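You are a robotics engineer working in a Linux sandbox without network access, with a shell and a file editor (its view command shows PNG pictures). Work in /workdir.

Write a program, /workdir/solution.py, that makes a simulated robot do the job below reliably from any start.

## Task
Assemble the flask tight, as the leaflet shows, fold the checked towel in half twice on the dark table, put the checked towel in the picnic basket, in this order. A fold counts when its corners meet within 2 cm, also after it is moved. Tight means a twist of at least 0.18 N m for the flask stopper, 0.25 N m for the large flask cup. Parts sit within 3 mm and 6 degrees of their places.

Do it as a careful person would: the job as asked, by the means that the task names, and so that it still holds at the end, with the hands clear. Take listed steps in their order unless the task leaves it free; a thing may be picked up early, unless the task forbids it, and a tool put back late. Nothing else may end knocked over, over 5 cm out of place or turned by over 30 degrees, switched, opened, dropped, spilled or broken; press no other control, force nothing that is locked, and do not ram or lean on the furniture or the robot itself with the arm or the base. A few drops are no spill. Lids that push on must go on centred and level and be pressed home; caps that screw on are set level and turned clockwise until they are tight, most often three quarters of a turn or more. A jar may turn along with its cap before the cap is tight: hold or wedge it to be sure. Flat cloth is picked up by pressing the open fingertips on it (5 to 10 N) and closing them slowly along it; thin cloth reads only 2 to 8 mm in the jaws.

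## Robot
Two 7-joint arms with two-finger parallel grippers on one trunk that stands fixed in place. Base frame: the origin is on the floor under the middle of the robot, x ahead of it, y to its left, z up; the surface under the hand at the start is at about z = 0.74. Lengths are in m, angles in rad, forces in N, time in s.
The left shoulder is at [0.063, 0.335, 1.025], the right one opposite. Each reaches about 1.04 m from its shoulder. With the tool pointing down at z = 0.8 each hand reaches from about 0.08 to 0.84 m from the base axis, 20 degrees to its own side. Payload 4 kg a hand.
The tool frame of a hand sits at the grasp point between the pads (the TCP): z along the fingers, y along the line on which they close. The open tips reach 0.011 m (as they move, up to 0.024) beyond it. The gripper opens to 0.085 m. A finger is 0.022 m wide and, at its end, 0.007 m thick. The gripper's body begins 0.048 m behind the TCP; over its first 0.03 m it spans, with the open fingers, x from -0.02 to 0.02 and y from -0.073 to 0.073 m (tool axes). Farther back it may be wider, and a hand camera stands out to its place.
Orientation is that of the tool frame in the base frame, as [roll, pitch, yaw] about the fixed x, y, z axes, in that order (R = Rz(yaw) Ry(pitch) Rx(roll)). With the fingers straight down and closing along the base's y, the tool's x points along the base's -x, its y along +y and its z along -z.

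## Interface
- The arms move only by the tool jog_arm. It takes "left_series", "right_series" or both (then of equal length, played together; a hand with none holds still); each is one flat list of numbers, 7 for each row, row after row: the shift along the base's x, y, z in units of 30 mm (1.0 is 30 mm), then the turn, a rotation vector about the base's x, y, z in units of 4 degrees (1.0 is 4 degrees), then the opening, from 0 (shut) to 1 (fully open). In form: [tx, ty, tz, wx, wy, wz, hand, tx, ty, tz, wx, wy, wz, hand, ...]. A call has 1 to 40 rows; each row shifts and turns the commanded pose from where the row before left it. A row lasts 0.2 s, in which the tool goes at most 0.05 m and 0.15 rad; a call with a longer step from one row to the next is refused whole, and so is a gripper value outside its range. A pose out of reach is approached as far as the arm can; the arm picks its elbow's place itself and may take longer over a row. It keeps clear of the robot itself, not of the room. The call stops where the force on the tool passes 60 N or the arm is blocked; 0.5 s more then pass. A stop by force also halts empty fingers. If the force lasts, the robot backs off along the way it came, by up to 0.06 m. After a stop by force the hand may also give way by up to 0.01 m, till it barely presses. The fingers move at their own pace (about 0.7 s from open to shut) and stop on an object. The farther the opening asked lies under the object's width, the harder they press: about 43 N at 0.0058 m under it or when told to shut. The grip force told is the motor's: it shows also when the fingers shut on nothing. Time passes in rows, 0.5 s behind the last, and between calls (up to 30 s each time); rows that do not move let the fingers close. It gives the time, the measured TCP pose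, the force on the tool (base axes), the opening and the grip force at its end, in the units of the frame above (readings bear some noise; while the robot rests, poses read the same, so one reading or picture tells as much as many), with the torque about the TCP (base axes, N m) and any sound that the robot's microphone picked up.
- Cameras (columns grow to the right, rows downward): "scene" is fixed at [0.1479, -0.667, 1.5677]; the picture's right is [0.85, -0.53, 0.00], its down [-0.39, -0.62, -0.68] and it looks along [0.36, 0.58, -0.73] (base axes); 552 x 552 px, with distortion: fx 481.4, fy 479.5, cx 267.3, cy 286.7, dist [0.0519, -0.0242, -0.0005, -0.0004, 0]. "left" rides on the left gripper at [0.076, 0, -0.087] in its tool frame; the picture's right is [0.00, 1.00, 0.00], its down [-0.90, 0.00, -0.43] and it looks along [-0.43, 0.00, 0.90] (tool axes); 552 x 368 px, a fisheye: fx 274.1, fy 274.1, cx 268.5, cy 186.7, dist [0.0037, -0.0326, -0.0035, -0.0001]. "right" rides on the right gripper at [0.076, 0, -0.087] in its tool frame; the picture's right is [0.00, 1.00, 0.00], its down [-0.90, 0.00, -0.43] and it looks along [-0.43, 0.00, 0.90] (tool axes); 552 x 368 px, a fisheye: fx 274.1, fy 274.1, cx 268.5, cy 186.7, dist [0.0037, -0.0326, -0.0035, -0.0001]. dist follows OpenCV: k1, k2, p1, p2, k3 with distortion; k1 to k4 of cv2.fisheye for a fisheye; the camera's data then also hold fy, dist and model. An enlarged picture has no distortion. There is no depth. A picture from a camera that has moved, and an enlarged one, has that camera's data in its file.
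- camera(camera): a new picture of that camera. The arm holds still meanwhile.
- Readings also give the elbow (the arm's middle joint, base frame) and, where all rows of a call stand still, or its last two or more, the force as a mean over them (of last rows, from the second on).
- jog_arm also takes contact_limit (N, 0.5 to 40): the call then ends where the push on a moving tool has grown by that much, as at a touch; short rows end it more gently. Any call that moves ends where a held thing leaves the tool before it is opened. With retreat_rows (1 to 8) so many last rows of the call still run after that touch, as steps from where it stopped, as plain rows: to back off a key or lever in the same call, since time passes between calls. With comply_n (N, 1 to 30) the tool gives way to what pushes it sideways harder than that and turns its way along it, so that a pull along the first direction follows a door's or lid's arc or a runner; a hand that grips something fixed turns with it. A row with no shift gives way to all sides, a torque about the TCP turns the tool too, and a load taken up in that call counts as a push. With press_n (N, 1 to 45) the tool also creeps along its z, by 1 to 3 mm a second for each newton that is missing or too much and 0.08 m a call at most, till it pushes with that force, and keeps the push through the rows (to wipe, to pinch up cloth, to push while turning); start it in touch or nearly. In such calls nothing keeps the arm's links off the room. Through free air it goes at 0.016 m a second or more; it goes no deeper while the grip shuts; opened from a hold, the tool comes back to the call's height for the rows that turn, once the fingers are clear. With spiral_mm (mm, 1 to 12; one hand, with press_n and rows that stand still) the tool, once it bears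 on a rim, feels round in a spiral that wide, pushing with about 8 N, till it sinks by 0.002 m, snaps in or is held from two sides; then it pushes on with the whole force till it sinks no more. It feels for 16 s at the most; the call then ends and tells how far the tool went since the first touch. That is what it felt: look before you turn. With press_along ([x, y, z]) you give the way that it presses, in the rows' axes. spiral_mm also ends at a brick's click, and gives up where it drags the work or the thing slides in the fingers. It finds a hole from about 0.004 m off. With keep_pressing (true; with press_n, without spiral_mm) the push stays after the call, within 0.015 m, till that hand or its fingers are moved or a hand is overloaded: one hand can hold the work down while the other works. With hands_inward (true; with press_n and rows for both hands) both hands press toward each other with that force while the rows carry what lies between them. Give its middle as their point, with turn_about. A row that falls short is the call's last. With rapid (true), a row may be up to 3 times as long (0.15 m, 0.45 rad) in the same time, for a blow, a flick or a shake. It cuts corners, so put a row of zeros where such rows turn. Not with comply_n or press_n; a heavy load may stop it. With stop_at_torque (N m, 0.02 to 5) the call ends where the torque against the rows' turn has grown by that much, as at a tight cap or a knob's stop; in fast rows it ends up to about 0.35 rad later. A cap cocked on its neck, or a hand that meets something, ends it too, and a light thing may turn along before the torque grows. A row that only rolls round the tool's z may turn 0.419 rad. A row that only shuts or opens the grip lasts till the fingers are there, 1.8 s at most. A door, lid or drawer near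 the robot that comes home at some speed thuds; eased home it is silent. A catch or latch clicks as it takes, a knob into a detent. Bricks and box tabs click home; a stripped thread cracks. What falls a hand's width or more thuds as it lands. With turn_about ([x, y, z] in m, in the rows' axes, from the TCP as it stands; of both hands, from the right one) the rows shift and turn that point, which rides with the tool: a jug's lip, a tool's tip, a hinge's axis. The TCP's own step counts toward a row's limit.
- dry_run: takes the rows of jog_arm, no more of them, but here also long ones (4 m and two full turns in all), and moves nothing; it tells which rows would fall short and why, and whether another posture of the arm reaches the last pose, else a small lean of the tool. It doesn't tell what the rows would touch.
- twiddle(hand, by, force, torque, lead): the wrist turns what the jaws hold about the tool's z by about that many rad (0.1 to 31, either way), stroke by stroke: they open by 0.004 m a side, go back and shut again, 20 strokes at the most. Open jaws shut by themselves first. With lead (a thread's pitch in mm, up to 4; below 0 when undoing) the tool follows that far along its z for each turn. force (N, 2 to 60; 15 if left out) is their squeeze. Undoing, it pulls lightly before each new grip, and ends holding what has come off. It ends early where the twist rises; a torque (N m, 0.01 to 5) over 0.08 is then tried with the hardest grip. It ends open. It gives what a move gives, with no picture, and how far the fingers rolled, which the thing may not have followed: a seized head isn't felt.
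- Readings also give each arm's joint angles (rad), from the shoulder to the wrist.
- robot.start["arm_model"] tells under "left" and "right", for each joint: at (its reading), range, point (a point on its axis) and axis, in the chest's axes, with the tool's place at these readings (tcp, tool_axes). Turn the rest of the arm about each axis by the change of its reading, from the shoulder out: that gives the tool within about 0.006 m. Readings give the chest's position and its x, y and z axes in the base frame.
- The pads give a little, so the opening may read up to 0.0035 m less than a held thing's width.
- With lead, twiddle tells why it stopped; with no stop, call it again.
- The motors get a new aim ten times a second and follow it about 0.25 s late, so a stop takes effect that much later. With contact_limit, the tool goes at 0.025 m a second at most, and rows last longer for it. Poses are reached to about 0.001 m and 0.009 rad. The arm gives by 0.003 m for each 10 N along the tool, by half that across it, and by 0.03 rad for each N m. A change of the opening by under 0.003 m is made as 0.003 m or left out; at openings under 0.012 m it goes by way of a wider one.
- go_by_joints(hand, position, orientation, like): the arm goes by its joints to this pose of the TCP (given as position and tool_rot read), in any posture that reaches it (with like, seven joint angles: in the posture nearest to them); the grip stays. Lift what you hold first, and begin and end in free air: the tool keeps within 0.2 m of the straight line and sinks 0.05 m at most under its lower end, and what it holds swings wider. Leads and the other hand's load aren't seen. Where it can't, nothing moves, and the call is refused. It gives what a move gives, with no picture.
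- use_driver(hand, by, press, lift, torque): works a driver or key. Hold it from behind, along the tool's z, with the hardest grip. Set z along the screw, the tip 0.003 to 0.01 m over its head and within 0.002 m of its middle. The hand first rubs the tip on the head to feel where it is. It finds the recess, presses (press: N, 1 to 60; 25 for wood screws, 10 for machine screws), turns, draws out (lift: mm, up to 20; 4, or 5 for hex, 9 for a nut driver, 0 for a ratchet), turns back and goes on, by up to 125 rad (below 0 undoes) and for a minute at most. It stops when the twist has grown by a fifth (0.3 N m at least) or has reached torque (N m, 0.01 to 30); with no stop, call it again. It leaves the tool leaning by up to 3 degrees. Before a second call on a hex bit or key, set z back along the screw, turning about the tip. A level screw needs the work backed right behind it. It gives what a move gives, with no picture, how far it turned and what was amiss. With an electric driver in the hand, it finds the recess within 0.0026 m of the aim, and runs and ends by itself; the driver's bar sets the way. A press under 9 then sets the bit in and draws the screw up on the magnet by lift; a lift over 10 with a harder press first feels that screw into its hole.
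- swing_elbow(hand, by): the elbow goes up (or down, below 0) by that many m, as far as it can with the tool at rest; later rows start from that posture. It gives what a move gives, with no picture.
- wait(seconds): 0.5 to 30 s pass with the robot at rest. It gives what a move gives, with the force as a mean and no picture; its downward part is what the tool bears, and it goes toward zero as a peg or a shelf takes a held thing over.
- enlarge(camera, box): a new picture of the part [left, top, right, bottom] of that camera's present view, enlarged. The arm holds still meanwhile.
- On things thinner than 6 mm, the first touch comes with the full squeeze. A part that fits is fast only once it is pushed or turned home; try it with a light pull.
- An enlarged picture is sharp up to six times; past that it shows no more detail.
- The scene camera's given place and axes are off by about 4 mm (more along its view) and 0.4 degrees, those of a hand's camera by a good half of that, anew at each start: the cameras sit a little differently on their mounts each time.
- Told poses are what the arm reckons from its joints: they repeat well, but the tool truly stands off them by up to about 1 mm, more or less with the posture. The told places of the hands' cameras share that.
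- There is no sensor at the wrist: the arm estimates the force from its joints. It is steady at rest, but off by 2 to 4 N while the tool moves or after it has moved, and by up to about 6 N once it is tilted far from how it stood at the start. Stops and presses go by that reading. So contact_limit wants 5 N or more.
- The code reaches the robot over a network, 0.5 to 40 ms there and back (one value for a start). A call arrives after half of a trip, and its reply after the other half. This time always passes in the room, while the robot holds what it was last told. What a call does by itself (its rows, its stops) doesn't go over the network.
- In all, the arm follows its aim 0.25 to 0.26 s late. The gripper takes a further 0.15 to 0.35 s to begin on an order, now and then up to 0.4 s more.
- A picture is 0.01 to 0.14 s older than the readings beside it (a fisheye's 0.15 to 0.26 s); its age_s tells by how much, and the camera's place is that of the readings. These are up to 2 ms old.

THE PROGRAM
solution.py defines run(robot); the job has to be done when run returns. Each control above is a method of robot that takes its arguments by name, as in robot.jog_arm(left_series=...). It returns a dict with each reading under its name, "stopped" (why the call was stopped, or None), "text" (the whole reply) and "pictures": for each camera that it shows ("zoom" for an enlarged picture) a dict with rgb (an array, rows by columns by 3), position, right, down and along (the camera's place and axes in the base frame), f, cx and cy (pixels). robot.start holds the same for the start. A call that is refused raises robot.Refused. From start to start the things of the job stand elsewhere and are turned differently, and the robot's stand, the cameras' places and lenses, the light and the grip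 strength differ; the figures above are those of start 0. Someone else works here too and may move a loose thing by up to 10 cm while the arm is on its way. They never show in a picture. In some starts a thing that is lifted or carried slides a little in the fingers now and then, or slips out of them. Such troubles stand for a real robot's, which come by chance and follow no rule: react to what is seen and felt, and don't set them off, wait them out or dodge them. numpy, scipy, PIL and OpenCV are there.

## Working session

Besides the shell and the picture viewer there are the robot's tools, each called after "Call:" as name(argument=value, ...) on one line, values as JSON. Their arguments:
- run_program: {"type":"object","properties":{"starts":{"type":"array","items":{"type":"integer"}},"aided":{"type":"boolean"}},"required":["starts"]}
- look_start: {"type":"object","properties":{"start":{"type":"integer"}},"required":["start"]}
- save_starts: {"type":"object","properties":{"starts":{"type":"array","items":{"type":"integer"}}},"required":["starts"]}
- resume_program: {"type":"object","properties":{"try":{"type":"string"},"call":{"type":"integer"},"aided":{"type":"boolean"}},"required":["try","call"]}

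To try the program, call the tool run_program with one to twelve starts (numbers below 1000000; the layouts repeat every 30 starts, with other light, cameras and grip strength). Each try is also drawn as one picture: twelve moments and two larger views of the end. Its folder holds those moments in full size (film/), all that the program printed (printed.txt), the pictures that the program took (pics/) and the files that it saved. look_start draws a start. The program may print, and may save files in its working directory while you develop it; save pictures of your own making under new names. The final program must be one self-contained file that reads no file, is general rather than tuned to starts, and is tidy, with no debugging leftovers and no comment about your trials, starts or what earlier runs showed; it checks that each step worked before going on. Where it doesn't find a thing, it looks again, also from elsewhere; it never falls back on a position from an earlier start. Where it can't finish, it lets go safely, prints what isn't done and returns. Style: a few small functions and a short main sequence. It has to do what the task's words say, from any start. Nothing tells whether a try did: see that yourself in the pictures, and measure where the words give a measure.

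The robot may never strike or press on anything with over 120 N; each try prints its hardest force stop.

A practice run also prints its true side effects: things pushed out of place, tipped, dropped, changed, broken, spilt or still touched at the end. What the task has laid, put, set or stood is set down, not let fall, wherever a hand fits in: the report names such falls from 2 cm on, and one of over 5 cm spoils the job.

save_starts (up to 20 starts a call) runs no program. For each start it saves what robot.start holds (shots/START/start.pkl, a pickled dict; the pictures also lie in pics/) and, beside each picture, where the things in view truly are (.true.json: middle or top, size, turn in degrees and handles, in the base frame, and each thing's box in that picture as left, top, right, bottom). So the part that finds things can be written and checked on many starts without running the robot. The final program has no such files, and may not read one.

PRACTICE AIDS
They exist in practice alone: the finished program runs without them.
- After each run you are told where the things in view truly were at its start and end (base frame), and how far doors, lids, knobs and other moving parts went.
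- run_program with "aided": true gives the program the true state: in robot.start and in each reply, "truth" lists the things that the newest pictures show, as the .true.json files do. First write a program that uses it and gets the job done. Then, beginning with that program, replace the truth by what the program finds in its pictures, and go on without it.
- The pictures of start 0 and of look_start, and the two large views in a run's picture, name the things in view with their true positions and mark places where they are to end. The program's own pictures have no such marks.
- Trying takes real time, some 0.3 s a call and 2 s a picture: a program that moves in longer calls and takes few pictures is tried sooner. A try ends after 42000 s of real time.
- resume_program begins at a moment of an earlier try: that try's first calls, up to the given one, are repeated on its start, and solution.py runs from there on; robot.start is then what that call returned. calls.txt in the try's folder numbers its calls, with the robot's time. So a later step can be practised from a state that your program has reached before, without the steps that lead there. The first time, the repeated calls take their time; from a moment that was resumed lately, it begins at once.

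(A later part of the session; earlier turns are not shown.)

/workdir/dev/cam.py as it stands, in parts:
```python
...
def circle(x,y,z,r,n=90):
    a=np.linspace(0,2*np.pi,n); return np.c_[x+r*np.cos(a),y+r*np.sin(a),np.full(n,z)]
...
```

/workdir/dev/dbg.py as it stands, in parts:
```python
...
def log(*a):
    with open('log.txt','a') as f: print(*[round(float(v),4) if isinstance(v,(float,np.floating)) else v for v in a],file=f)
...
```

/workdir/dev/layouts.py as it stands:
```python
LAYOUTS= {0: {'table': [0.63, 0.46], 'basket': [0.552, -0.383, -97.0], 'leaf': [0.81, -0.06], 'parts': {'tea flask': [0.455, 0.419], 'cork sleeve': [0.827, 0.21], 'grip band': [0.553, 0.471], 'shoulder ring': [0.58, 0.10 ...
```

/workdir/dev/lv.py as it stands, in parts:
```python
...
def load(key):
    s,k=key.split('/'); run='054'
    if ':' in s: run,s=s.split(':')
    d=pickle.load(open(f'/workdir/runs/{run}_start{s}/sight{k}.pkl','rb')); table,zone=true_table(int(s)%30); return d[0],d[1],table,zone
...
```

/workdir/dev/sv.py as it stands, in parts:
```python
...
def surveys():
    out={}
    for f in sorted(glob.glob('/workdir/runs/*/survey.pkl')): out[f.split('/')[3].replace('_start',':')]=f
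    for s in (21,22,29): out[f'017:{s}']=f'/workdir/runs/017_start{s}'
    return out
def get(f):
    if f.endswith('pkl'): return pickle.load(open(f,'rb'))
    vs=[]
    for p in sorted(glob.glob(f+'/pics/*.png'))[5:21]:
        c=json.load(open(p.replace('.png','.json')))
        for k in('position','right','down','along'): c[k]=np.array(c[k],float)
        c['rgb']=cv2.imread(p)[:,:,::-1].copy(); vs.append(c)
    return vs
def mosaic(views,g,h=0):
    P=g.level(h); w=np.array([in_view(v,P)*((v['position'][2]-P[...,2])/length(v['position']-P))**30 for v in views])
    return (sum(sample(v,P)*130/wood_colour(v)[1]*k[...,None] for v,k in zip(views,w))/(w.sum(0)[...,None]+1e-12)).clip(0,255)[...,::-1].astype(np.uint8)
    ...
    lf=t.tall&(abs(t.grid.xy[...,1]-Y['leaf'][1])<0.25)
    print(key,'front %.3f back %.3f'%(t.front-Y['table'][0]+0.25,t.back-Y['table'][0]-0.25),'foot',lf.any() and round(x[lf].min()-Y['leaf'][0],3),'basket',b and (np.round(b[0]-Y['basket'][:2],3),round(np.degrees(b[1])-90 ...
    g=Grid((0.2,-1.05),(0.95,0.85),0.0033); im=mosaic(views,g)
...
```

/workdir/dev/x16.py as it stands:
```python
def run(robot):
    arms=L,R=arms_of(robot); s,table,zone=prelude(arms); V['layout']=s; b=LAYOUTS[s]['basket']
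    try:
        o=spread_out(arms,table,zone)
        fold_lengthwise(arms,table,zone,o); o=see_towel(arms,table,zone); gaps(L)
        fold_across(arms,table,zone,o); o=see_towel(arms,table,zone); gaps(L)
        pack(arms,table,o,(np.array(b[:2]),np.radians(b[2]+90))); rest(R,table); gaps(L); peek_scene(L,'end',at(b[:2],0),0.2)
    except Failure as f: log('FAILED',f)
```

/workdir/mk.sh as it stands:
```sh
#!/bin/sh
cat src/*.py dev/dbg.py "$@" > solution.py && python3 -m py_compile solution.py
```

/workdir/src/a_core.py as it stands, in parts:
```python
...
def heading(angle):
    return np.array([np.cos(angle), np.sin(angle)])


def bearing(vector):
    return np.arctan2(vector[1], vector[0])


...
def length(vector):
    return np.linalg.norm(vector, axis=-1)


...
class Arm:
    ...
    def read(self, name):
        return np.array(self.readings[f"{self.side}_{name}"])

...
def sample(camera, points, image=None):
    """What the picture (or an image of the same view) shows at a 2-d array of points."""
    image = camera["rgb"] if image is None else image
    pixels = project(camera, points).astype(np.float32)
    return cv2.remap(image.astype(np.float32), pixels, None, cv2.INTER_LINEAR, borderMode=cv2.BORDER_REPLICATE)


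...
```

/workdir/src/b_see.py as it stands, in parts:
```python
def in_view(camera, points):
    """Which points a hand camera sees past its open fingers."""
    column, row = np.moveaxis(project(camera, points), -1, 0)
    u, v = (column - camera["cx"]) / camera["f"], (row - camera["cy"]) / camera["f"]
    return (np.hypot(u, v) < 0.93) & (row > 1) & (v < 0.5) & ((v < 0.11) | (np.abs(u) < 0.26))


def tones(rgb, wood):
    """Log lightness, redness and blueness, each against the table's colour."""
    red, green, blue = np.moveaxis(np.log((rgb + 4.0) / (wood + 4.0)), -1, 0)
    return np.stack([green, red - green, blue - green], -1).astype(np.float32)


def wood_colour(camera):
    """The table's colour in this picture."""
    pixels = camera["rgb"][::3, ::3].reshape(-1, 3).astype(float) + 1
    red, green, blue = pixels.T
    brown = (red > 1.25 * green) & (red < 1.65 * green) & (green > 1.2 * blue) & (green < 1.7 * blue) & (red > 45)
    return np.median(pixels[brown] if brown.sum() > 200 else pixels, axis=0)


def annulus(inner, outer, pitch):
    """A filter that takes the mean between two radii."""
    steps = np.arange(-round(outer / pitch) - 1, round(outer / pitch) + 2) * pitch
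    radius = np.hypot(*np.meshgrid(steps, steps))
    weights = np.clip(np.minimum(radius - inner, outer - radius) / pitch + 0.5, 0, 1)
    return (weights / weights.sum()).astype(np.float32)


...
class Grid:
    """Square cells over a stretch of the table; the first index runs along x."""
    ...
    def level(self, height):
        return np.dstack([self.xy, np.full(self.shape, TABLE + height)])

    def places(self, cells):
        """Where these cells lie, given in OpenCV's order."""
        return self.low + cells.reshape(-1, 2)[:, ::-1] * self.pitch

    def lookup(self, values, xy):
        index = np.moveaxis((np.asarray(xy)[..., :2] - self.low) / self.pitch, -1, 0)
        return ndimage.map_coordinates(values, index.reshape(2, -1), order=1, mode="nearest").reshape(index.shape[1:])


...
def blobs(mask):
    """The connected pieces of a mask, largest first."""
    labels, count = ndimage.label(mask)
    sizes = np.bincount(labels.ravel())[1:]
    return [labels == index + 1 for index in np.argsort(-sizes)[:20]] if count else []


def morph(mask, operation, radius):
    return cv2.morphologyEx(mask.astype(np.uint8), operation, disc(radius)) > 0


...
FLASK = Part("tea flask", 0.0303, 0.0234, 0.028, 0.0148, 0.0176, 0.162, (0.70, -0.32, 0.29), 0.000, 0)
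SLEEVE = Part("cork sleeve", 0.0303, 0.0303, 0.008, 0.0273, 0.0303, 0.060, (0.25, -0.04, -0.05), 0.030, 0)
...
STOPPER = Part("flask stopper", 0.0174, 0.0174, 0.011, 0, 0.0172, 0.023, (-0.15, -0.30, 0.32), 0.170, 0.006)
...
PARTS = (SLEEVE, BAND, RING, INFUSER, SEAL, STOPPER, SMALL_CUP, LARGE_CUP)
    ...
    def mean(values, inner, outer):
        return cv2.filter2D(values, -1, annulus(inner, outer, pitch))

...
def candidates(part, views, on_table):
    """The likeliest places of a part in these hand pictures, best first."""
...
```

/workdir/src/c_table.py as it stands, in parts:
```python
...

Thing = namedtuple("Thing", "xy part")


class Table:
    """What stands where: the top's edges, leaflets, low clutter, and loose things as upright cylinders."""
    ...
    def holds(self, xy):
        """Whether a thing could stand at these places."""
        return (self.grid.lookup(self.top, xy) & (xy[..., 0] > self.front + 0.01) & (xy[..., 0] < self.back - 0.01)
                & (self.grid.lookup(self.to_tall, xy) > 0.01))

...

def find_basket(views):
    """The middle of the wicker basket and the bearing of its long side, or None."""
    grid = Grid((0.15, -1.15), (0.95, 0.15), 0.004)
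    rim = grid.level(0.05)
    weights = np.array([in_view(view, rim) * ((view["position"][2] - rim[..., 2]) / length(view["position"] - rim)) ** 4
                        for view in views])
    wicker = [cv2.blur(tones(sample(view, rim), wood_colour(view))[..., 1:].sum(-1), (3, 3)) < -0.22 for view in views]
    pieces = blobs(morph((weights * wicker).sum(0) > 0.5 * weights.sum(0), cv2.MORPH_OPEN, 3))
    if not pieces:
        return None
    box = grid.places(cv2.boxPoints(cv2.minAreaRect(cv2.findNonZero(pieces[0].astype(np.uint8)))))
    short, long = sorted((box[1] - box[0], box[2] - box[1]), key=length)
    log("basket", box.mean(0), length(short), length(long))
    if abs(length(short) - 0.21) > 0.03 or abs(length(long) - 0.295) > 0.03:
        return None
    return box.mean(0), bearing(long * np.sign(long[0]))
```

View /tmp/m.png

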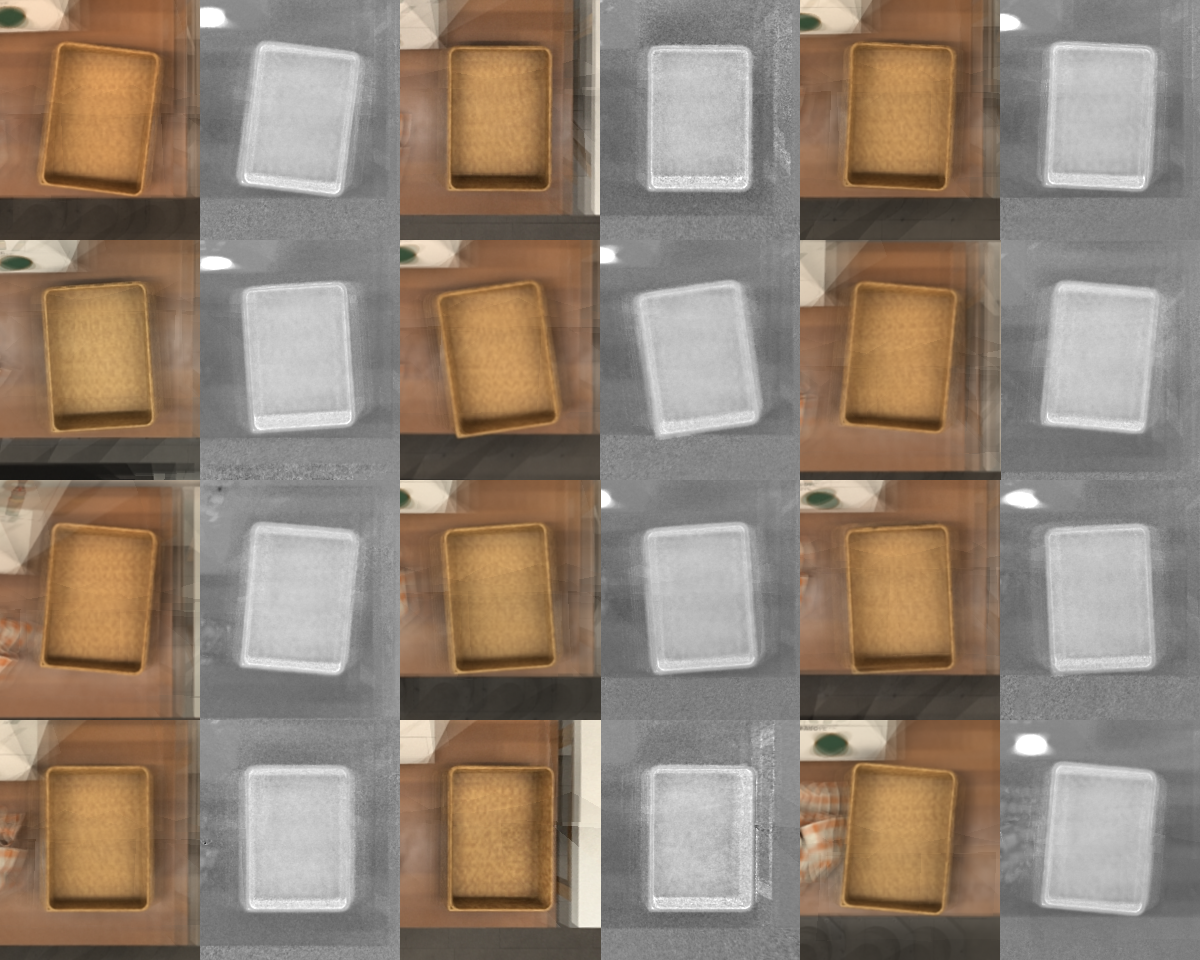

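```bash
cd /workdir; python3 - <<'E'
s=open('src/c_table.py').read()
i=s.index('def find_basket')
s=s[:i]+'''def find_basket(views):
    """The middle of the wicker basket and the bearing of its long side, or None."""
    grid = Grid((0.15, -1.15), (0.95, 0.15), 0.003)
    yellow = -blend(views, grid.level(BASKET[2]))[..., 1:].sum(-1)
    pieces = blobs(morph(cv2.GaussianBlur(yellow, (0, 0), 1.5) > 0.12, cv2.MORPH_OPEN, 8))
    if not pieces:
        return None

    def walls(pose, outset):
        ahead, left = heading(pose[2]), heading(pose[2] + np.pi / 2)
        corners = [pose[:2] + a * (BASKET[0] / 2 + outset) * ahead + b * (BASKET[1] / 2 + outset) * left
                   for a, b in ((1, 1), (1, -1), (-1, -1), (-1, 1), (1, 1))]
        return grid.lookup(yellow, np.linspace(corners[:-1], corners[1:], 40)[3:-3]).mean(0)

    def contrast(pose):
        return walls(pose, -0.005) - walls(pose, 0.005)

    box = grid.places(cv2.boxPoints(cv2.minAreaRect(cv2.findNonZero(pieces[0].astype(np.uint8)))))
    long = max(box[1] - box[0], box[2] - box[1], key=length)
    rough = np.append(box.mean(0), bearing(long * np.sign(long[0])))
    pose = optimize.minimize(lambda pose: -contrast(pose).sum(), rough, method="Nelder-Mead", options={
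        "initial_simplex": rough + np.vstack([np.zeros(3), np.diag([0.005, 0.005, 0.03])])}).x
    log("basket", rough, pose, contrast(pose))
    return (pose[:2], pose[2]) if contrast(pose).min() > 0.03 else None
'''
s=s.replace('''Thing = namedtuple("Thing", "xy part")
''','''Thing = namedtuple("Thing", "xy part")
BASKET = (0.29, 0.205, 0.055)               # its length, width and height
''')
open('src/c_table.py','w').write(s)
s=open('src/b_see.py').read()
s=s.replace('''def annulus(''','''def blend(views, points):
    """The tones at a 2-d array of points, mostly from the pictures that look most steeply on them."""
    total, weight = np.zeros(points.shape), np.full(points.shape[:2], 1e-9)
    for view in views:
        rays = view["position"] - points
        share = in_view(view, points) * (rays[..., 2] / length(rays)) ** 4
        total += share[..., None] * tones(sample(view, points), wood_colour(view))
        weight += share
    return total / weight[..., None]


def annulus(''')
open('src/b_see.py','w').write(s)
E
./mk.sh dev/layouts.py dev/cloth.py dev/x16.py; sed -i 's/np.round(out\[2:\],3))/*[np.round(o,3) for o in out[1:]])/' dev/sv.py; time python3 dev/sv.py
```

```text
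055:30 front -0.010 back 0.005 foot -0.075 basket (array([ 0.002, -0.002]), 0) [ 0.554 -0.385 -0.136] [ 0.554 -0.385 -0.128] [0.176 0.108 0.257 0.072]
055:31 front -0.015 back 0.005 foot -0.069 basket (array([ 0.003, -0.001]), 0) [ 0.503 -0.689  0.   ] [ 0.503 -0.691 -0.   ] [0.189 0.205 0.291 0.155]
055:32 front -0.010 back 0.000 foot -0.067 basket (array([ 0.007, -0.001]), 0) [ 0.519 -0.434 -0.051] [ 0.519 -0.434 -0.051] [0.179 0.067 0.261 0.137]
055:33 front -0.010 back 0.005 foot -0.069 basket (array([0.006, 0.002]), 0) [ 0.474 -0.342  0.062] [ 0.474 -0.34   0.065] [0.193 0.134 0.238 0.102]
055:34 front -0.010 back 0.010 foot -0.069 basket (array([0.003, 0.003]), -1) [ 0.503 -0.411  0.159] [ 0.503 -0.409  0.139] [0.183 0.06  0.193 0.104]
055:35 front -0.005 back 0.010 foot -0.065 basket (array([0.005, 0.004]), 0) [ 0.584 -0.357 -0.089] [ 0.584 -0.352 -0.095] [0.186 0.083 0.234 0.09 ]
055:36 front -0.010 back -0.005 foot -0.088 basket (array([0.002, 0.001]), 0) [ 0.589 -0.451 -0.091] [ 0.589 -0.451 -0.081] [0.179 0.049 0.239 0.118]
055:37 front -0.010 back 0.010 foot -0.069 basket (array([0.003, 0.002]), 0) [ 0.556 -0.369  0.077] [ 0.554 -0.368  0.068] [0.183 0.106 0.245 0.063]
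055:38 front -0.010 back 0.015 foot -0.065 basket (array([ 0.002, -0.001]), 0) [ 0.504 -0.316  0.052] [ 0.503 -0.315  0.048] [0.157 0.118 0.184 0.142]
055:39 front -0.010 back 0.005 foot -0.067 basket (array([0.002, 0.002]), 0) [ 0.567 -0.418  0.   ] [ 0.566 -0.418  0.   ] [0.191 0.051 0.273 0.112]
017:21 front -0.010 back 0.010 foot -0.069 basket (array([ 0.002, -0.   ]), 0) [ 0.531 -0.854  0.   ] [ 0.53  -0.856 -0.   ] [0.185 0.157 0.303 0.102]
017:22 front -0.005 back 0.005 foot -0.09 basket (array([0.002, 0.   ]), 0) [ 0.595 -0.451 -0.088] [ 0.594 -0.452 -0.086] [0.178 0.077 0.238 0.114]
017:29 front -0.015 back 0.000 foot -0.074 basket (array([ 0.003, -0.002]), 0) [ 0.427 -0.6   -0.   ] [ 0.429 -0.604 -0.   ] [0.218 0.162 0.176 0.081]
real	0m10.288s
user	0m9.436s
sys	0m0.424s
```

```bash
cd /workdir; cat > /tmp/b3.py <<'E'
import sys; sys.argv=sys.argv[:1]
exec(open('/workdir/dev/sv.py').read().split("if __name__")[0])
for key,f in list(surveys().items()):
    views=get(f); s=int(key.split(':')[1])%30; Y=LAYOUTS[s]; cx,cy=Y['table']
    g=Grid((cx-0.29,cy-0.7),(cx-0.2,cy),0.001); P=g.level(0)
    o=[]
    for k in (0,1):
        T=blend(views[k::2],P); prof=np.median(T[...,0]+3*T[...,1],1); o.append(g.xy[np.argmax(np.gradient(ndimage.gaussian_filter1d(prof,1.5))),0,0]-cx+0.25)
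    T=blend(views,P); prof=np.median(T[...,0]+3*T[...,1],1); o.append(g.xy[np.argmax(np.gradient(ndimage.gaussian_filter1d(prof,1.5))),0,0]-cx+0.25)
    g=Grid((cx+0.2,cy-0.2),(cx+0.3,cy+0.1),0.001); T=blend(views,g.level(0)); prof=np.median(T[...,1],1); o.append(g.xy[np.argmin(np.gradient(ndimage.gaussian_filter1d(prof,1.5))),0,0]-cx-0.25)
    print(key,np.round(o,3))
E
python3 /tmp/b3.py; cat shots/0/pics/*scene*.true.json | python3 -c "
import json,sys
d=json.load(sys.stdin)
for t in (d if isinstance(d,list) else d.get('things',d)): print(t)
" | cut -c1-260
```

```text
055:30 [-0.011 -0.009 -0.011  0.007]
055:31 [-0.013 -0.007 -0.008  0.008]
055:32 [-0.011 -0.002 -0.011  0.006]
055:33 [-0.009 -0.004 -0.007  0.009]
055:34 [-0.007 -0.01  -0.007  0.014]
055:35 [-0.007 -0.003 -0.007  0.012]
055:36 [-0.008 -0.01  -0.009  0.011]
055:37 [-0.009 -0.007 -0.009  0.01 ]
055:38 [-0.001 -0.009 -0.001  0.017]
055:39 [-0.007 -0.008 -0.007  0.012]
017:21 [-0.002 -0.009 -0.009  0.013]
017:22 [-0.007 -0.008 -0.007  0.013]
017:29 [-0.013 -0.021 -0.014  0.013]
{'name': 'tea flask', 'centre': [0.455, 0.419, 0.821], 'size': [0.06, 0.06, 0.162], 'yaw': 79.0, 'tilt': 0, 'foot_top_z': [0.74, 0.902], 'box': [133, 148, 163, 210]}
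{'name': 'cork sleeve', 'centre': [0.827, 0.21, 0.77], 'size': [0.061, 0.061, 0.06], 'yaw': 154.0, 'tilt': 0, 'foot_top_z': [0.74, 0.8], 'box': [294, 175, 316, 206]}
{'name': 'grip band', 'centre': [0.553, 0.471, 0.749], 'size': [0.061, 0.061, 0.018], 'yaw': -159.0, 'tilt': 0, 'foot_top_z': [0.74, 0.758], 'box': [165, 172, 187, 189]}
{'name': 'shoulder ring', 'centre': [0.58, 0.103, 0.745], 'size': [0.057, 0.057, 0.01], 'yaw': -107.0, 'tilt': 0, 'foot_top_z': [0.74, 0.75], 'box': [237, 242, 260, 260]}
{'name': 'leaf infuser', 'centre': [0.772, 0.399, 0.765], 'size': [0.035, 0.035, 0.05], 'yaw': -30.0, 'tilt': 0, 'foot_top_z': [0.74, 0.79], 'box': [247, 154, 259, 175]}
{'name': 'stopper seal', 'centre': [0.671, 0.438, 0.746], 'size': [0.035, 0.035, 0.012], 'yaw': -28.0, 'tilt': 0, 'foot_top_z': [0.74, 0.752], 'box': [212, 169, 223, 178]}
{'name': 'small flask cup', 'centre': [0.574, 0.295, 0.764], 'size': [0.044, 0.044, 0.048], 'yaw': -39.0, 'tilt': 0, 'foot_top_z': [0.74, 0.788], 'box': [201, 194, 219, 218]}
{'name': 'flask stopper', 'centre': [0.437, 0.157, 0.751], 'size': [0.035, 0.035, 0.023], 'yaw': 141.0, 'tilt': 0, 'foot_top_z': [0.74, 0.763], 'box': [179, 250, 194, 264]}
{'name': 'large flask cup', 'centre': [0.476, 0.258, 0.771], 'size': [0.054, 0.054, 0.062], 'yaw': -36.0, 'tilt': 0, 'foot_top_z': [0.74, 0.802], 'box': [170, 208, 195, 240]}
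{'name': 'checked towel', 'centre': [0.52, -0.082, 0.762], 'corners': [[0.599, -0.019, 0.78], [0.404, -0.037, 0.753], [0.451, -0.166, 0.752], [0.609, -0.141, 0.748]], 'top_z': 0.803, 'own_corners': [[0.526, -0.019, 0.741], [0.616, -0.112, 0.78], [0.513, -0.101
{'name': 'dark table', 'top': [0.63, 0.46, 0.74], 'size': [2.0, 0.5], 'yaw': -90.0}
{'name': 'picnic basket', 'top': [0.552, -0.383, 0.745], 'size': [0.195, 0.28], 'yaw': -97.0}
{'name': 'yellow vented lid', 'centre': [0.465, 0.64, 0.75], 'size': [0.036, 0.036, 0.02], 'yaw': -90.0, 'tilt': 0, 'foot_top_z': [0.74, 0.76], 'box': [119, 155, 132, 168]}
{'name': 'airlock bell', 'centre': [0.56, 0.65, 0.755], 'size': [0.018, 0.018, 0.031], 'yaw': -90.0, 'tilt': 0, 'foot_top_z': [0.74, 0.771]}
{'name': 'red airlock', 'centre': [0.68, 0.593, 0.778], 'size': [0.03, 0.03, 0.061], 'yaw': -90.0, 'tilt': 0, 'foot_top_z': [0.748, 0.809], 'box': [190, 134, 201, 147]}
```

```bash
cd /workdir; cat dev/brief.py; for s in 3 5 13; do echo == $s; grep -E "prelude done|SIGHT|RESULT|max gap|FAILED|MISHAP" runs/054_start$s/log.txt | cut -c1-150; done; tail -3 runs/017_start2/calls.txt; tail -3 runs/017_start22/calls.txt; ls runs/054_start5
```

```text
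import glob,sys,re
n=sys.argv[1]
for d in sorted(glob.glob(f'/workdir/runs/{n}_start*'),key=lambda d:int(d.split('start')[1])):
    out=[]
    for l in open(d+'/log.txt'):
        l=l.strip()
        if l.startswith('SIGHT'): m=re.match(r'SIGHT (\d+) .*area ([\d.]+).*open ([\d.]+)',l); out.append(f'[{m[1]}:{m[3][1:]}]' if m else '[?]')
        elif l.startswith('taut'): out.append('T'+l.split()[1][2:])
        elif l.startswith('lifted') and 't ' not in l[6:10]: out.append(','.join(x.split('/')[0] for x in l.split()[3::2]))
        elif l.startswith(('clamped','stroked')): out.append(l[0].upper()+l.split()[-1])
        elif l.startswith('max gap'): out.append('GAP '+l.split('xyz ')[1].replace(' pairs ','').replace(' ',''))
        elif l.startswith(('MISHAP','FAILED','!!')): out.append('<'+l[:70]+'>')
    print(d.split('start')[1]+':',' '.join(out))
== 3
prelude done 145.9 166 {'shoulder ring': array([0.503, 0.511]), 'leaf infuser': array([0.59 , 0.445]), 'large flask cup': array([0.665, 0.379]), 'tea 
SIGHT 0 size [240. 184.] area 0.222 miss [53, 43, 39, 39] t 152.1 real 174 [[468,20,1],[533,-89,12],[464,-63,57],[417,72,1]] open 0.24 
SIGHT 1 size [295. 426.] area 0.576 miss [16, 4, 106, 63] t 194.6 real 402 [[452,32,1],[609,-184,21],[329,-71,1],[594,257,1]] open 0.57 
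SIGHT 2 size [292. 445.] area 0.861 miss [15, 20, 22, 6] t 238.3 real 575 [[361,274,1],[330,-161,1],[591,-181,10],[587,254,18]] open 0.87 
SIGHT 3 size [292. 438.] area 0.917 miss [14, 6, 4, 10] t 279.7 real 730 [[584,256,3],[586,-178,16],[312,-171,1],[327,267,1]] open 0.91 
SIGHT 4 size [160. 440.] area 0.506 miss [10, 7, 4, 6] t 330.0 real 886 [[344,258,1],[347,-179,1],[342,-179,1],[345,260,3]] open 0.51 
RESULT t 330.0 real 887 [[344,258,1],[347,-179,1],[342,-179,1],[345,260,3]] open 0.51 
   max gap xy 439 xyz 439 pairs [3, 5, 437, 439]
FAILED the hands were stopped on their way to the towel
== 5
prelude done 175.8 200 {'cork sleeve': array([0.585, 0.504]), 'stopper seal': array([0.422, 0.514]), 'tea flask': array([0.714, 0.496]), 'large flask 
SIGHT 0 size [197. 237.] area 0.226 miss [42, 42, 71, 41] t 181.5 real 209 [[465,-30,1],[571,-124,9],[481,-83,51],[399,47,1]] open 0.25 
SIGHT 1 size [338. 287.] area 0.453 miss [11, 34, 14, 88] t 219.5 real 404 [[501,14,1],[657,-203,13],[465,5,3],[694,173,2]] open 0.45 
SIGHT 2 size [186. 405.] area 0.319 miss [25, 102, 107, 34] t 269.4 real 595 [[480,-111,1],[458,10,25],[525,304,1],[547,48,1]] open 0.35 
SIGHT 3 size [215. 522.] area 0.438 miss [144, 158, 2, 28] t 311.8 real 768 [[652,-199,10],[455,112,1],[650,319,6],[498,-34,22]] open 0.44 
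SIGHT 4 size [192. 441.] area 0.344 miss [121, 20, 35, 72] t 384.8 real 1071 [[483,-4,1],[477,297,20],[455,10,3],[432,-117,10]] open 0.36 
SIGHT 5 size [268. 496.] area 0.577 miss [132, 141, 4, 2] t 425.1 real 1253 [[470,-78,4],[681,270,18],[416,116,3],[654,-179,20]] open 0.56 
SIGHT 6 size [322. 441.] area 0.991 miss [21, 14, 10, 22] t 464.3 real 1386 [[371,-211,3],[361,219,1],[674,221,3],[677,-184,1]] open 0.96 
SIGHT 7 size [285. 442.] area 0.893 miss [13, 13, 11, 28] t 510.1 real 1536 [[652,-184,27],[638,237,5],[399,257,8],[382,-174,8]] open 0.88 
SIGHT 8 size [164. 446.] area 0.520 miss [13, 13, 8, 4] t 542.2 real 1629 [[399,-192,3],[397,243,1],[395,246,10],[393,-185,10]] open 0.51 
RESULT t 542.2 real 1630 [[399,-192,3],[397,243,1],[395,246,10],[393,-185,10]] open 0.51 
   max gap xy 438 xyz 438 pairs [12, 10, 435, 431]
SIGHT 9 size [221. 178.] area 0.263 miss [13, 15, 19, 22] t 591.0 real 1874 [[374,-68,3],[379,-80,1],[381,-84,11],[375,-70,1]] open 0.26 
RESULT t 591.0 real 1875 [[374,-68,3],[379,-80,1],[381,-84,11],[375,-70,1]] open 0.26 
   max gap xy 17 xyz 19 pairs [3, 11, 13, 18]
RESULT t 636.7 real 2021 [[672,-307,6],[663,-287,6],[681,-288,9],[666,-303,6]] open 0.26 
   max gap xy 22 xyz 22 pairs [7, 18, 22, 21]
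== 13
prelude done 175.8 204 {'cork sleeve': array([0.457, 0.668]), 'large flask cup': array([0.656, 0.536]), 'tea flask': array([0.681, 0.61 ]), 'shoulder 
SIGHT 0 size [226. 213.] area 0.260 miss [10, 57, 36, 60] t 182.2 real 213 [[622,47,1],[637,-63,37],[595,-35,54],[530,65,1]] open 0.27 
SIGHT 1 size [166. 430.] area 0.427 miss [42, 25, 56, 25] t 231.0 real 441 [[517,54,3],[524,374,1],[578,353,12],[484,46,1]] open 0.42 
SIGHT 2 size [212. 449.] area 0.670 miss [16, 15, 14, 8] t 290.8 real 773 [[480,-122,3],[477,310,1],[567,304,3],[602,-87,14]] open 0.65 
SIGHT 3 size [293. 443.] area 0.936 miss [12, 11, 8, 4] t 333.1 real 902 [[649,-114,4],[646,319,3],[398,336,1],[380,-96,1]] open 0.9 
SIGHT 4 size [163. 446.] area 0.524 miss [10, 11, 3, 4] t 369.7 real 1009 [[444,-118,1],[446,320,1],[442,322,2],[441,-109,2]] open 0.52 
RESULT t 369.7 real 1010 [[444,-118,1],[446,320,1],[442,322,2],[441,-109,2]] open 0.52 
   max gap xy 440 xyz 440 pairs [10, 5, 438, 431]
SIGHT 5 size [227. 169.] area 0.259 miss [6, 14, 13, 18] t 411.2 real 1197 [[421,5,1],[424,3,2],[424,0,3],[527,21,1]] open 0.25 
RESULT t 411.2 real 1198 [[421,5,1],[424,3,2],[424,0,3],[527,21,1]] open 0.25 
   max gap xy 107 xyz 107 pairs [107, 3, 4, 105]
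RESULT t 448.9 real 1343 [[730,-237,6],[742,-212,6],[741,-206,8],[564,-368,6]] open 0.25 
   max gap xy 240 xyz 240 pairs [211, 6, 28, 240]
270 488.7 s enlarge
271 491.1 s jog_arm
272 491.1 s camera
335 578.6 s enlarge
336 580.6 s jog_arm
337 580.7 s camera
calls.txt
film
film.png
log.txt
peek.png
pics
printed.txt
sight0.pkl
sight0.png
sight1.pkl
sight1.png
sight2.pkl
sight2.png
sight3.pkl
sight3.png
sight4.pkl
sight4.png
sight5.pkl
sight5.png
sight6.pkl
sight6.png
sight7.pkl
sight7.png
sight8.pkl
sight8.png
sight9.pkl
sight9.png
solution.py
```

```bash
cd /workdir; grep -h -B0 -E "left the tool|prelude " runs/054_start*/log.txt | cut -c1-160 | grep -v "prelude done" | head -40; cat runs/054_start5/printed.txt | head; grep -l "left the tool" runs/*/log.txt
```

```text
prelude there is no room for the flask stopper
--
prelude there is no room for the leaf infuser
--
prelude there is no room for the stopper seal
--
prelude there is no room for the small flask cup
--
   !! 278.9 stopped in row 7 (left hand): the held thing left the tool; the commanded pose is now the measured one ['stopped in row 7 (left hand): the held thin
--
--
   !! 290.7 stopped in row 12 (right hand): the held thing left the tool; the commanded pose is now the measured one ['stopped in row 12 (right hand): the held 
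--
--
   !! 67.1 stopped in row 4 (left hand): the held thing left the tool; the commanded pose is now the measured one ['stopped in row 4 (left hand): the held thing
prelude the left arm was stopped on its way
--
prelude the fingers missed the leaf infuser
--
prelude the fingers missed the leaf infuser
--
prelude the fingers missed the leaf infuser
--
prelude the fingers missed the leaf infuser
--
prelude the fingers missed the leaf infuser
--
prelude the fingers missed the leaf infuser
--
prelude the fingers missed the leaf infuser
--
prelude the fingers missed the leaf infuser
--
prelude the fingers missed the leaf infuser
--
prelude the fingers missed the leaf infuser
--
prelude the fingers missed the leaf infuser
--
   !! 729.0 stopped in row 3 (left hand): the held thing left the tool; the commanded pose is now the measured one ['stopped in row 3 (left hand): the held thin
runs/017_start22/log.txt
runs/017_start29/log.txt
runs/031_start2/log.txt
runs/049_start2/log.txt
runs/054_start1/log.txt
runs/054_start10/log.txt
runs/054_start16/log.txt
runs/054_start21/log.txt
runs/054_start29/log.txt
runs/054_start3/log.txt
```

```bash
cd /workdir; cat > dev/cand.py <<'E'
import sys
keys=sys.argv[1:]; sys.argv=sys.argv[:1]
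exec(open('/workdir/dev/sv.py').read().split("if __name__")[0])
for key,f in list(surveys().items()):
    if keys and key not in keys: continue
    views=get(f); s=int(key.split(':')[1])%30; Y=LAYOUTS[s]; t=Table(views); o=[]
    for p in (FLASK,*PARTS):
        c=candidates(p,views,t.holds); e=[length(x-Y['parts'][p.name]) for x in c]; k=int(np.argmin(e))
        o.append('%s%d'%('' if k==0 else '#%d:'%k,1000*e[k]))
    print(key,*o)
E
time python3 dev/cand.py
```

```text
055:30 1 0 1 2 2 0 #1:1 7 0
055:31 2 #2:521 3 2 0 3 2 1 0
055:32 2 2 2 2 2 1 3 1 1
055:33 1 3 2 3 2 3 #1:1 2 3
055:34 5 5 5 5 3 5 3 3 5
055:35 2 #2:361 3 4 4 5 #1:3 3 3
055:36 1 3 3 2 1 2 #1:3 1 1
055:37 2 1 1 1 2 2 #1:3 1 2
055:38 5 8 8 8 7 8 #1:8 8 9
055:39 #2:239 4 3 3 2 5 #1:2 2 5
017:21 1 5 0 3 5 1 #1:2 6 5
017:22 3 3 4 4 2 3 4 2 1
017:29 1 2 4 4 2 0 3 1 3
real	2m14.498s
user	2m9.093s
sys	0m0.207s
```

```bash
cd /workdir; cat > /tmp/c2.py <<'E'
import sys; sys.argv=sys.argv[:1]
exec(open('/workdir/dev/sv.py').read().split("if __name__")[0])
ims=[]
for key in ('055:31','055:35','055:39'):
    views=get(surveys()[key]); s=int(key.split(':')[1])%30; Y=LAYOUTS[s]; t=Table(views); cx,cy=Y['table']
    g=Grid((cx-0.28,cy-0.75),(cx+0.3,cy+0.55),0.0016); im=mosaic(views,g,0.03)
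    m=t.holds(g.xy); im[m&~morph(m,cv2.MORPH_ERODE,1)]=(255,0,0); im=im[::-1,::-1].copy()
    px=lambda p:tuple(int(v) for v in (np.array(g.shape)-1-(p[:2]-g.low)/g.pitch)[::-1])
    for p in (FLASK,SLEEVE,STOPPER):
        for k,c in enumerate(candidates(p,views,t.holds)): cv2.putText(im,p.name.split()[-1][:2]+str(k),px(c),0,0.45,(0,255,0),1)
        cv2.circle(im,px(np.array(Y['parts'][p.name])),22,(0,0,255),1)
    ims.append(im)
cv2.imwrite('/tmp/m.png',np.vstack(ims))
E
python3 /tmp/c2.py
```

```text
(no output)
```

View /tmp/m.png

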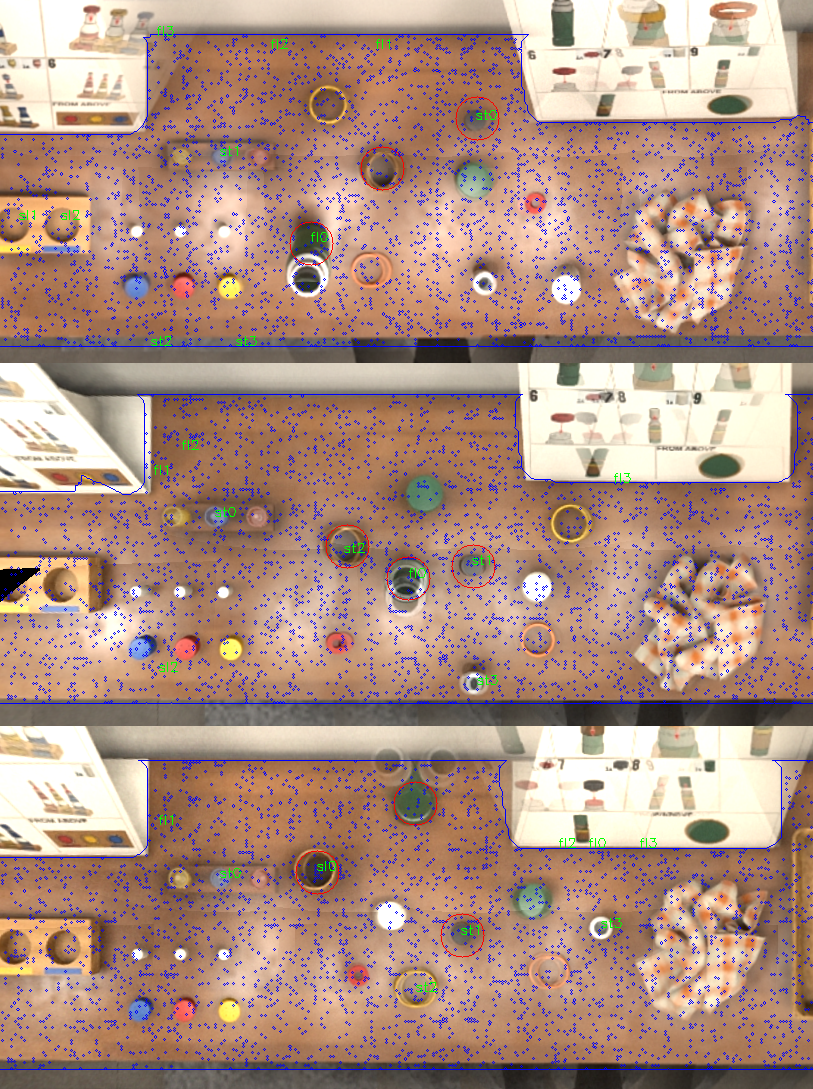

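```bash
cd /workdir; python3 - <<'E'
s=open('src/c_table.py').read()
s=s.replace("return (self.grid.lookup(self.top, xy) & (xy","return ((self.grid.lookup(1.0 * self.top, xy) > 0.5) & (xy")
open('src/c_table.py','w').write(s)
E
./mk.sh dev/layouts.py dev/cloth.py dev/x16.py; python3 - <<'E'
exec(open('/workdir/dev/layouts.py').read())
import numpy as np
for s,Y in LAYOUTS.items():
    P=np.array(list(Y['parts'].values()))-Y['table']; print(s,Y['table'],'x',P[:,0].min().round(2),P[:,0].max().round(2),'y',P[:,1].min().round(2),P[:,1].max().round(2),'flask',P[0].round(2),'leaf',np.round(np.array(Y['leaf'])-Y['table'],2),'basket',np.round(np.array(Y['basket'][:2])-Y['table'],2),'mind',np.sort(np.linalg.norm(P[:,None]-P,axis=-1),1)[:,1].min().round(3))
E
```

```text
0 [0.63, 0.46] x -0.19 0.2 y -0.36 0.01 flask [-0.18 -0.04] leaf [ 0.18 -0.52] basket [-0.08 -0.84] mind 0.105
1 [0.53, 0.16] x -0.16 0.14 y -0.35 0.05 flask [-0.09  0.05] leaf [ 0.18 -0.51] basket [-0.03 -0.85] mind 0.096
2 [0.58, 0.41] x -0.19 0.13 y -0.32 0.02 flask [-0.07 -0.13] leaf [ 0.18 -0.55] basket [-0.07 -0.84] mind 0.08
3 [0.53, 0.46] x -0.16 0.14 y -0.34 0.05 flask [ 0.01 -0.19] leaf [ 0.18 -0.53] basket [-0.06 -0.8 ] mind 0.076
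4 [0.58, 0.41] x -0.19 0.19 y -0.36 0.07 flask [-0.06 -0.36] leaf [ 0.18 -0.52] basket [-0.08 -0.82] mind 0.067
5 [0.58, 0.51] x -0.21 0.09 y -0.37 0.0 flask [-0.05 -0.1 ] leaf [ 0.19 -0.5 ] basket [-0.   -0.87] mind 0.094
6 [0.58, 0.41] x -0.2 0.16 y -0.36 0.03 flask [-0.1  -0.14] leaf [ 0.15 -0.5 ] basket [ 0.01 -0.86] mind 0.109
7 [0.63, 0.46] x -0.2 0.08 y -0.38 -0.02 flask [-0.1  -0.18] leaf [ 0.18 -0.52] basket [-0.08 -0.83] mind 0.096
8 [0.58, 0.51] x -0.16 0.08 y -0.39 0.01 flask [-0.06 -0.23] leaf [ 0.18 -0.52] basket [-0.08 -0.82] mind 0.085
9 [0.58, 0.41] x -0.13 0.18 y -0.41 0.04 flask [ 0.18 -0.12] leaf [ 0.18 -0.49] basket [-0.02 -0.83] mind 0.094
10 [0.58, 0.61] x -0.2 0.12 y -0.4 -0.01 flask [-0.2  -0.03] leaf [ 0.12 -0.51] basket [ 0.03 -0.85] mind 0.084
11 [0.58, 0.41] x -0.21 0.14 y -0.41 0.06 flask [-0.21 -0.22] leaf [ 0.19 -0.52] basket [-0.03 -0.87] mind 0.099
12 [0.53, 0.46] x -0.15 0.14 y -0.35 0.04 flask [ 0.03 -0.16] leaf [ 0.17 -0.46] basket [-0.04 -0.84] mind 0.082
13 [0.63, 0.56] x -0.21 0.07 y -0.38 0.11 flask [ 0.07 -0.16] leaf [ 0.14 -0.44] basket [ 0.03 -0.84] mind 0.084
14 [0.58, 0.51] x -0.18 0.09 y -0.36 0.04 flask [ 0.01 -0.34] leaf [ 0.18 -0.52] basket [-0.08 -0.88] mind 0.085
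15 [0.63, 0.36] x -0.23 0.19 y -0.33 0.01 flask [ 0.01 -0.25] leaf [ 0.16 -0.52] basket [-0.06 -0.86] mind 0.106
16 [0.53, 0.36] x -0.16 0.14 y -0.32 0.1 flask [0.04 0.01] leaf [ 0.18 -0.52] basket [-0.09 -0.84] mind 0.091
17 [0.53, 0.36] x -0.22 0.16 y -0.37 0.09 flask [-0.02 -0.37] leaf [ 0.18 -0.52] basket [-0.09 -0.85] mind 0.105
18 [0.58, 0.31] x -0.17 0.12 y -0.3 0.03 flask [-0.02 -0.2 ] leaf [ 0.16 -0.48] basket [-0.04 -0.84] mind 0.074
19 [0.53, 0.36] x -0.22 0.14 y -0.35 0.05 flask [-0.04  0.05] leaf [ 0.13 -0.42] basket [ 0.01 -0.78] mind 0.078
20 [0.58, 0.41] x -0.23 0.08 y -0.3 0.09 flask [ 0.04 -0.24] leaf [ 0.18 -0.52] basket [-0.07 -0.86] mind 0.081
21 [0.58, 0.01] x -0.16 0.13 y -0.38 0.05 flask [ 0.13 -0.25] leaf [ 0.18 -0.52] basket [-0.05 -0.87] mind 0.094
22 [0.68, 0.31] x -0.21 0.17 y -0.27 0.03 flask [-0.17 -0.27] leaf [ 0.18 -0.52] basket [-0.09 -0.76] mind 0.092
23 [0.58, 0.41] x -0.22 0.16 y -0.27 0.04 flask [ 0.02 -0.27] leaf [ 0.16 -0.48] basket [ 0.03 -0.86] mind 0.07
24 [0.58, 0.41] x -0.19 0.16 y -0.25 0.07 flask [ 0.14 -0.22] leaf [ 0.18 -0.54] basket [-0.07 -0.84] mind 0.081
25 [0.53, 0.36] x -0.21 0.15 y -0.28 0.04 flask [ 0.02 -0.27] leaf [ 0.18 -0.52] basket [-0.02 -0.86] mind 0.083
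26 [0.53, 0.36] x -0.2 0.12 y -0.37 0.09 flask [-0.07 -0.09] leaf [ 0.18 -0.5 ] basket [-0.09 -0.88] mind 0.081
27 [0.63, 0.46] x -0.21 0.18 y -0.34 0.01 flask [ 0.18 -0.19] leaf [ 0.13 -0.52] basket [-0.08 -0.87] mind 0.117
28 [0.58, 0.31] x -0.19 0.09 y -0.38 0.1 flask [-0.13 -0.24] leaf [ 0.18 -0.52] basket [-0.04 -0.85] mind 0.088
29 [0.48, 0.21] x -0.2 0.17 y -0.39 0.01 flask [ 0.06 -0.26] leaf [ 0.18 -0.52] basket [-0.05 -0.81] mind 0.078
```

```bash
cd /workdir; for d in 017_start22 017_start29; do grep -n -B3 -A8 "left the tool" runs/$d/log.txt | cut -c1-200 | head -30; echo; done; grep -l "missed the leaf" runs/054*/log.txt; for s in 1 10 16 21 29 3; do echo $s; grep -B2 -A2 "left the tool" runs/054_start$s/log.txt | cut -c1-140; done
```

```text
34-MISHAP the left arm was stopped on its way
35-  mishap l t 173.8 [0.6663 0.2178 1.0025] [-0.14  0.01 -0.  ] F [0.9, 0.2, 0.7] T [0.17, 0.44, -0.11] op 0.0502 0.1
36-      > heard: thud
37:      > stopped in row 7 (left hand): the held thing left the tool; the commanded pose is now the measured one
38-  mishap r t 173.8 [ 0.4207 -0.4785  1.1206] [0.  0.1 0. ] F [-1.4, 1.3, 0.7] T [-0.32, -0.25, -0.02] op 0.0851 0.1
39-      > heard: thud
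40:      > stopped in row 7 (left hand): the held thing left the tool; the commanded pose is now the measured one
41-measure shoulder ring 0.01 [ 0.0098 -0.0073] c 1.0751 u 0.3567 [ 0.0631  0.2712 -0.3375]
42-  picked shoulder ring l t 185.0 [0.6749 0.2103 0.7612] [-0.15  0.    0.  ] F [-0.3, -2.4, 1.6] T [0.33, -0.12, -0.11] op 0.0559 22.1
43-in hand [-0.     -0.0001 -0.    ] 1.4137 0.0559
44-measure tea flask 0.162 [0.0009 0.0006] c 1.8813 u 0.0979 [ 0.6253 -0.2914  0.2598]
45-in hand [-0.0004 -0.0002 -0.    ] 1.038 0.0559
46-  down l t 199.4 [0.5786 0.4148 0.891 ] [ 0.16 -0.   -0.  ] F [1.1, -2.3, 1.3] T [0.38, 0.41, -0.18] op 0.0559 22.5
47-      > stopped in row 2 (left hand): the force on the tool changed by as much as was asked; the commanded pose now lies on the row's line, as far along as the tool got
48-over seat -0.0004

58-MISHAP the left arm was stopped on its way
59-  mishap l t 267.4 [0.462  0.1426 0.9983] [-0.27  0.   -0.01] F [0.6, -1.3, -0.2] T [0.28, 0.13, 0.08] op 0.024 0.0
60-      > heard: thud
61:      > stopped in row 7 (left hand): the held thing left the tool; the commanded pose is now the measured one
62-  mishap r t 267.4 [ 0.4205 -0.4783  1.1207] [0.  0.1 0. ] F [-2.5, 1.6, 0.1] T [-0.3, -0.49, -0.21] op 0.0853 0.0
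63-      > heard: thud
64:      > stopped in row 7 (left hand): the held thing left the tool; the commanded pose is now the measured one
65-measure leaf infuser 0.05 [-0.0059  0.0075] c 0.0156 u 0.6287 [-0.1601 -0.0654  0.0773]
66-measure leaf infuser 0.05 [ 0.009  -0.0018] c 0.0597 u 0.7277 [-0.2204 -0.0443  0.056 ]
67-measure leaf infuser 0.05 [-0.0038 -0.0046] c 0.3025 u 0.3762 [-0.0553 -0.3604  0.4435]
68-  picked leaf infuser l t 296.1 [0.5298 0.4055 0.8079] [1.35 0.   0.  ] F [0.7, -1.5, -0.2] T [0.17, 0.23, 0.08] op 0.0293 16.8
69-MISHAP the fingers missed the leaf infuser
70-  mishap l t 296.1 [0.5298 0.4055 0.8079] [1.35 0.   0.  ] F [0.7, -1.5, -0.2] T [0.17, 0.23, 0.08] op 0.0293 16.8
71-  mishap r t 296.1 [ 0.4206 -0.4781  1.1206] [0.  0.1 0. ] F [-1.2, -1.6, 0.3] T [0.03, -0.17, -0.06] op 0.0853 0.0
72-measure leaf infuser 0.05 [ 0.     -0.0004] c 0.3158 u 0.3396 [-0.0246 -0.3698  0.4418]

runs/054_start16/log.txt
1
    taut 0.504 l 2.7/42 r 2.4/33
SIGHT 2 size [261. 456.] area 0.542 miss [117, 130, 2, 34] no truth
   !! 278.9 stopped in row 7 (left hand): the held thing left the tool; the commanded pose is now the measured one ['stopped in row 7 (left 
    lifted 50 l 2.4/42 r 5.9/26
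    taut 0.357 l 2.4/42 r 2.7/11
10
    taut 0.334 l 2.6/25 r 3.5/38
SIGHT 3 size [138. 365.] area 0.231 miss [6, 72, 65, 46] t 279.9 real 864 [[524,50,1],[465,141,17],[515,414,4],[508,180,1]] open 0.25 
   !! 290.7 stopped in row 12 (right hand): the held thing left the tool; the commanded pose is now the measured one ['stopped in row 12 (ri
    lifted 50 l 1.9/33 r 2.9/38
    taut 0.331 l 1.9/32 r 2.9/37
16
  picked shoulder ring l t 44.1 [0.3982 0.3599 0.7614] [0.15 0.   0.  ] F [1.6, 1.2, 1.0] T [-0.1, 0.23, 0.11] op 0.0567 24.8
  picked leaf infuser l t 65.7 [0.496 0.267 0.808] [-0.  0.  0.] F [0.2, 0.7, -0.1] T [-0.07, 0.06, -0.01] op 0.0343 23.9
   !! 67.1 stopped in row 4 (left hand): the held thing left the tool; the commanded pose is now the measured one ['stopped in row 4 (left h
prelude the left arm was stopped on its way
  picked leaf infuser l t 78.2 [0.5027 0.2351 0.8077] [0.6 0.  0. ] F [0.5, -0.9, 0.8] T [0.26, 0.04, 0.11] op 0.0276 0.0
--
    taut 0.437 l 3.1/22 r 2.9/24
SIGHT 8 size [261. 453.] area 0.515 miss [139, 108, 20, 35] t 664.8 real 2216 [[387,-4,4],[564,-234,3],[367,-125,3],[566,174,28]] open 0.5 
   !! 729.0 stopped in row 3 (left hand): the held thing left the tool; the commanded pose is now the measured one ['stopped in row 3 (left 
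    lifted 50 l 30.4/10 r 3.6/21
    taut 0.522 l 30.4/11 r 3.6/21
21
SIGHT 5 size [292. 442.] area 0.922 miss [22, 13, 6, 2] no truth
    lifted 50 l 2.3/38 r 0.0/32
   !! 436.2 stopped in row 15 (right hand): the held thing left the tool; the commanded pose is now the measured one ['stopped in row 15 (ri
    lifted 55 r 0.0/32
   !! 450.6 stopped in row 16 (right hand): the held thing left the tool; the commanded pose is now the measured one ['stopped in row 16 (ri
    lifted 62 r 0.0/32
    lifted 70 r 0.0/31
29
    taut 0.421 l 2.7/31 r 2.5/31
SIGHT 2 size [248. 430.] area 0.432 miss [111, 97, 34, 17] t 286.9 real 806 [[558,-222,15],[415,143,1],[476,159,3],[344,-84,1]] open 0.42 
   !! 311.9 stopped in row 3 (right hand): the held thing left the tool; the commanded pose is now the measured one ['hardest press of base,
    lifted 50 l 2.7/31 r 0.0/0
   !! 313.0 stopped in row 2 (right hand): the force on the tool passed its limit at 68 N (the readings are from after the stop); the comman
   !! 316.6 stopped in row 6 (right hand): the held thing left the tool; the commanded pose is now the measured one ['hardest press of base,
   !! 319.1 stopped in row 1 (right hand): the held thing left the tool; the commanded pose is now the measured one ['hardest press of base,
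    lifted 55 r 35.2/6
    taut 0.521 l 2.5/31 r 35.2/7
3
  picked tea flask l t 25.8 [0.5349 0.273  0.896 ] [-0.15  0.    0.  ] F [0.7, 0.8, -1.7] T [-0.21, 0.06, 0.19] op 0.046 21.5
  picked stopper seal l t 44.9 [0.4693 0.398  0.7676] [0.15 0.   0.  ] F [0.8, 0.3, 0.5] T [-0.1, 0.0, 0.08] op 0.0348 22.6
   !! 47.3 stopped in row 10 (left hand): the held thing left the tool; the commanded pose is now the measured one ['heard: thud', 'stopped 
prelude the left arm was stopped on its way
  picked cork sleeve l t 61.5 [0.6487 0.3048 0.8105] [0.9 0.  0. ] F [-0.7, 0.1, 0.6] T [-0.13, -0.1, 0.12] op 0.0608 23.4
```

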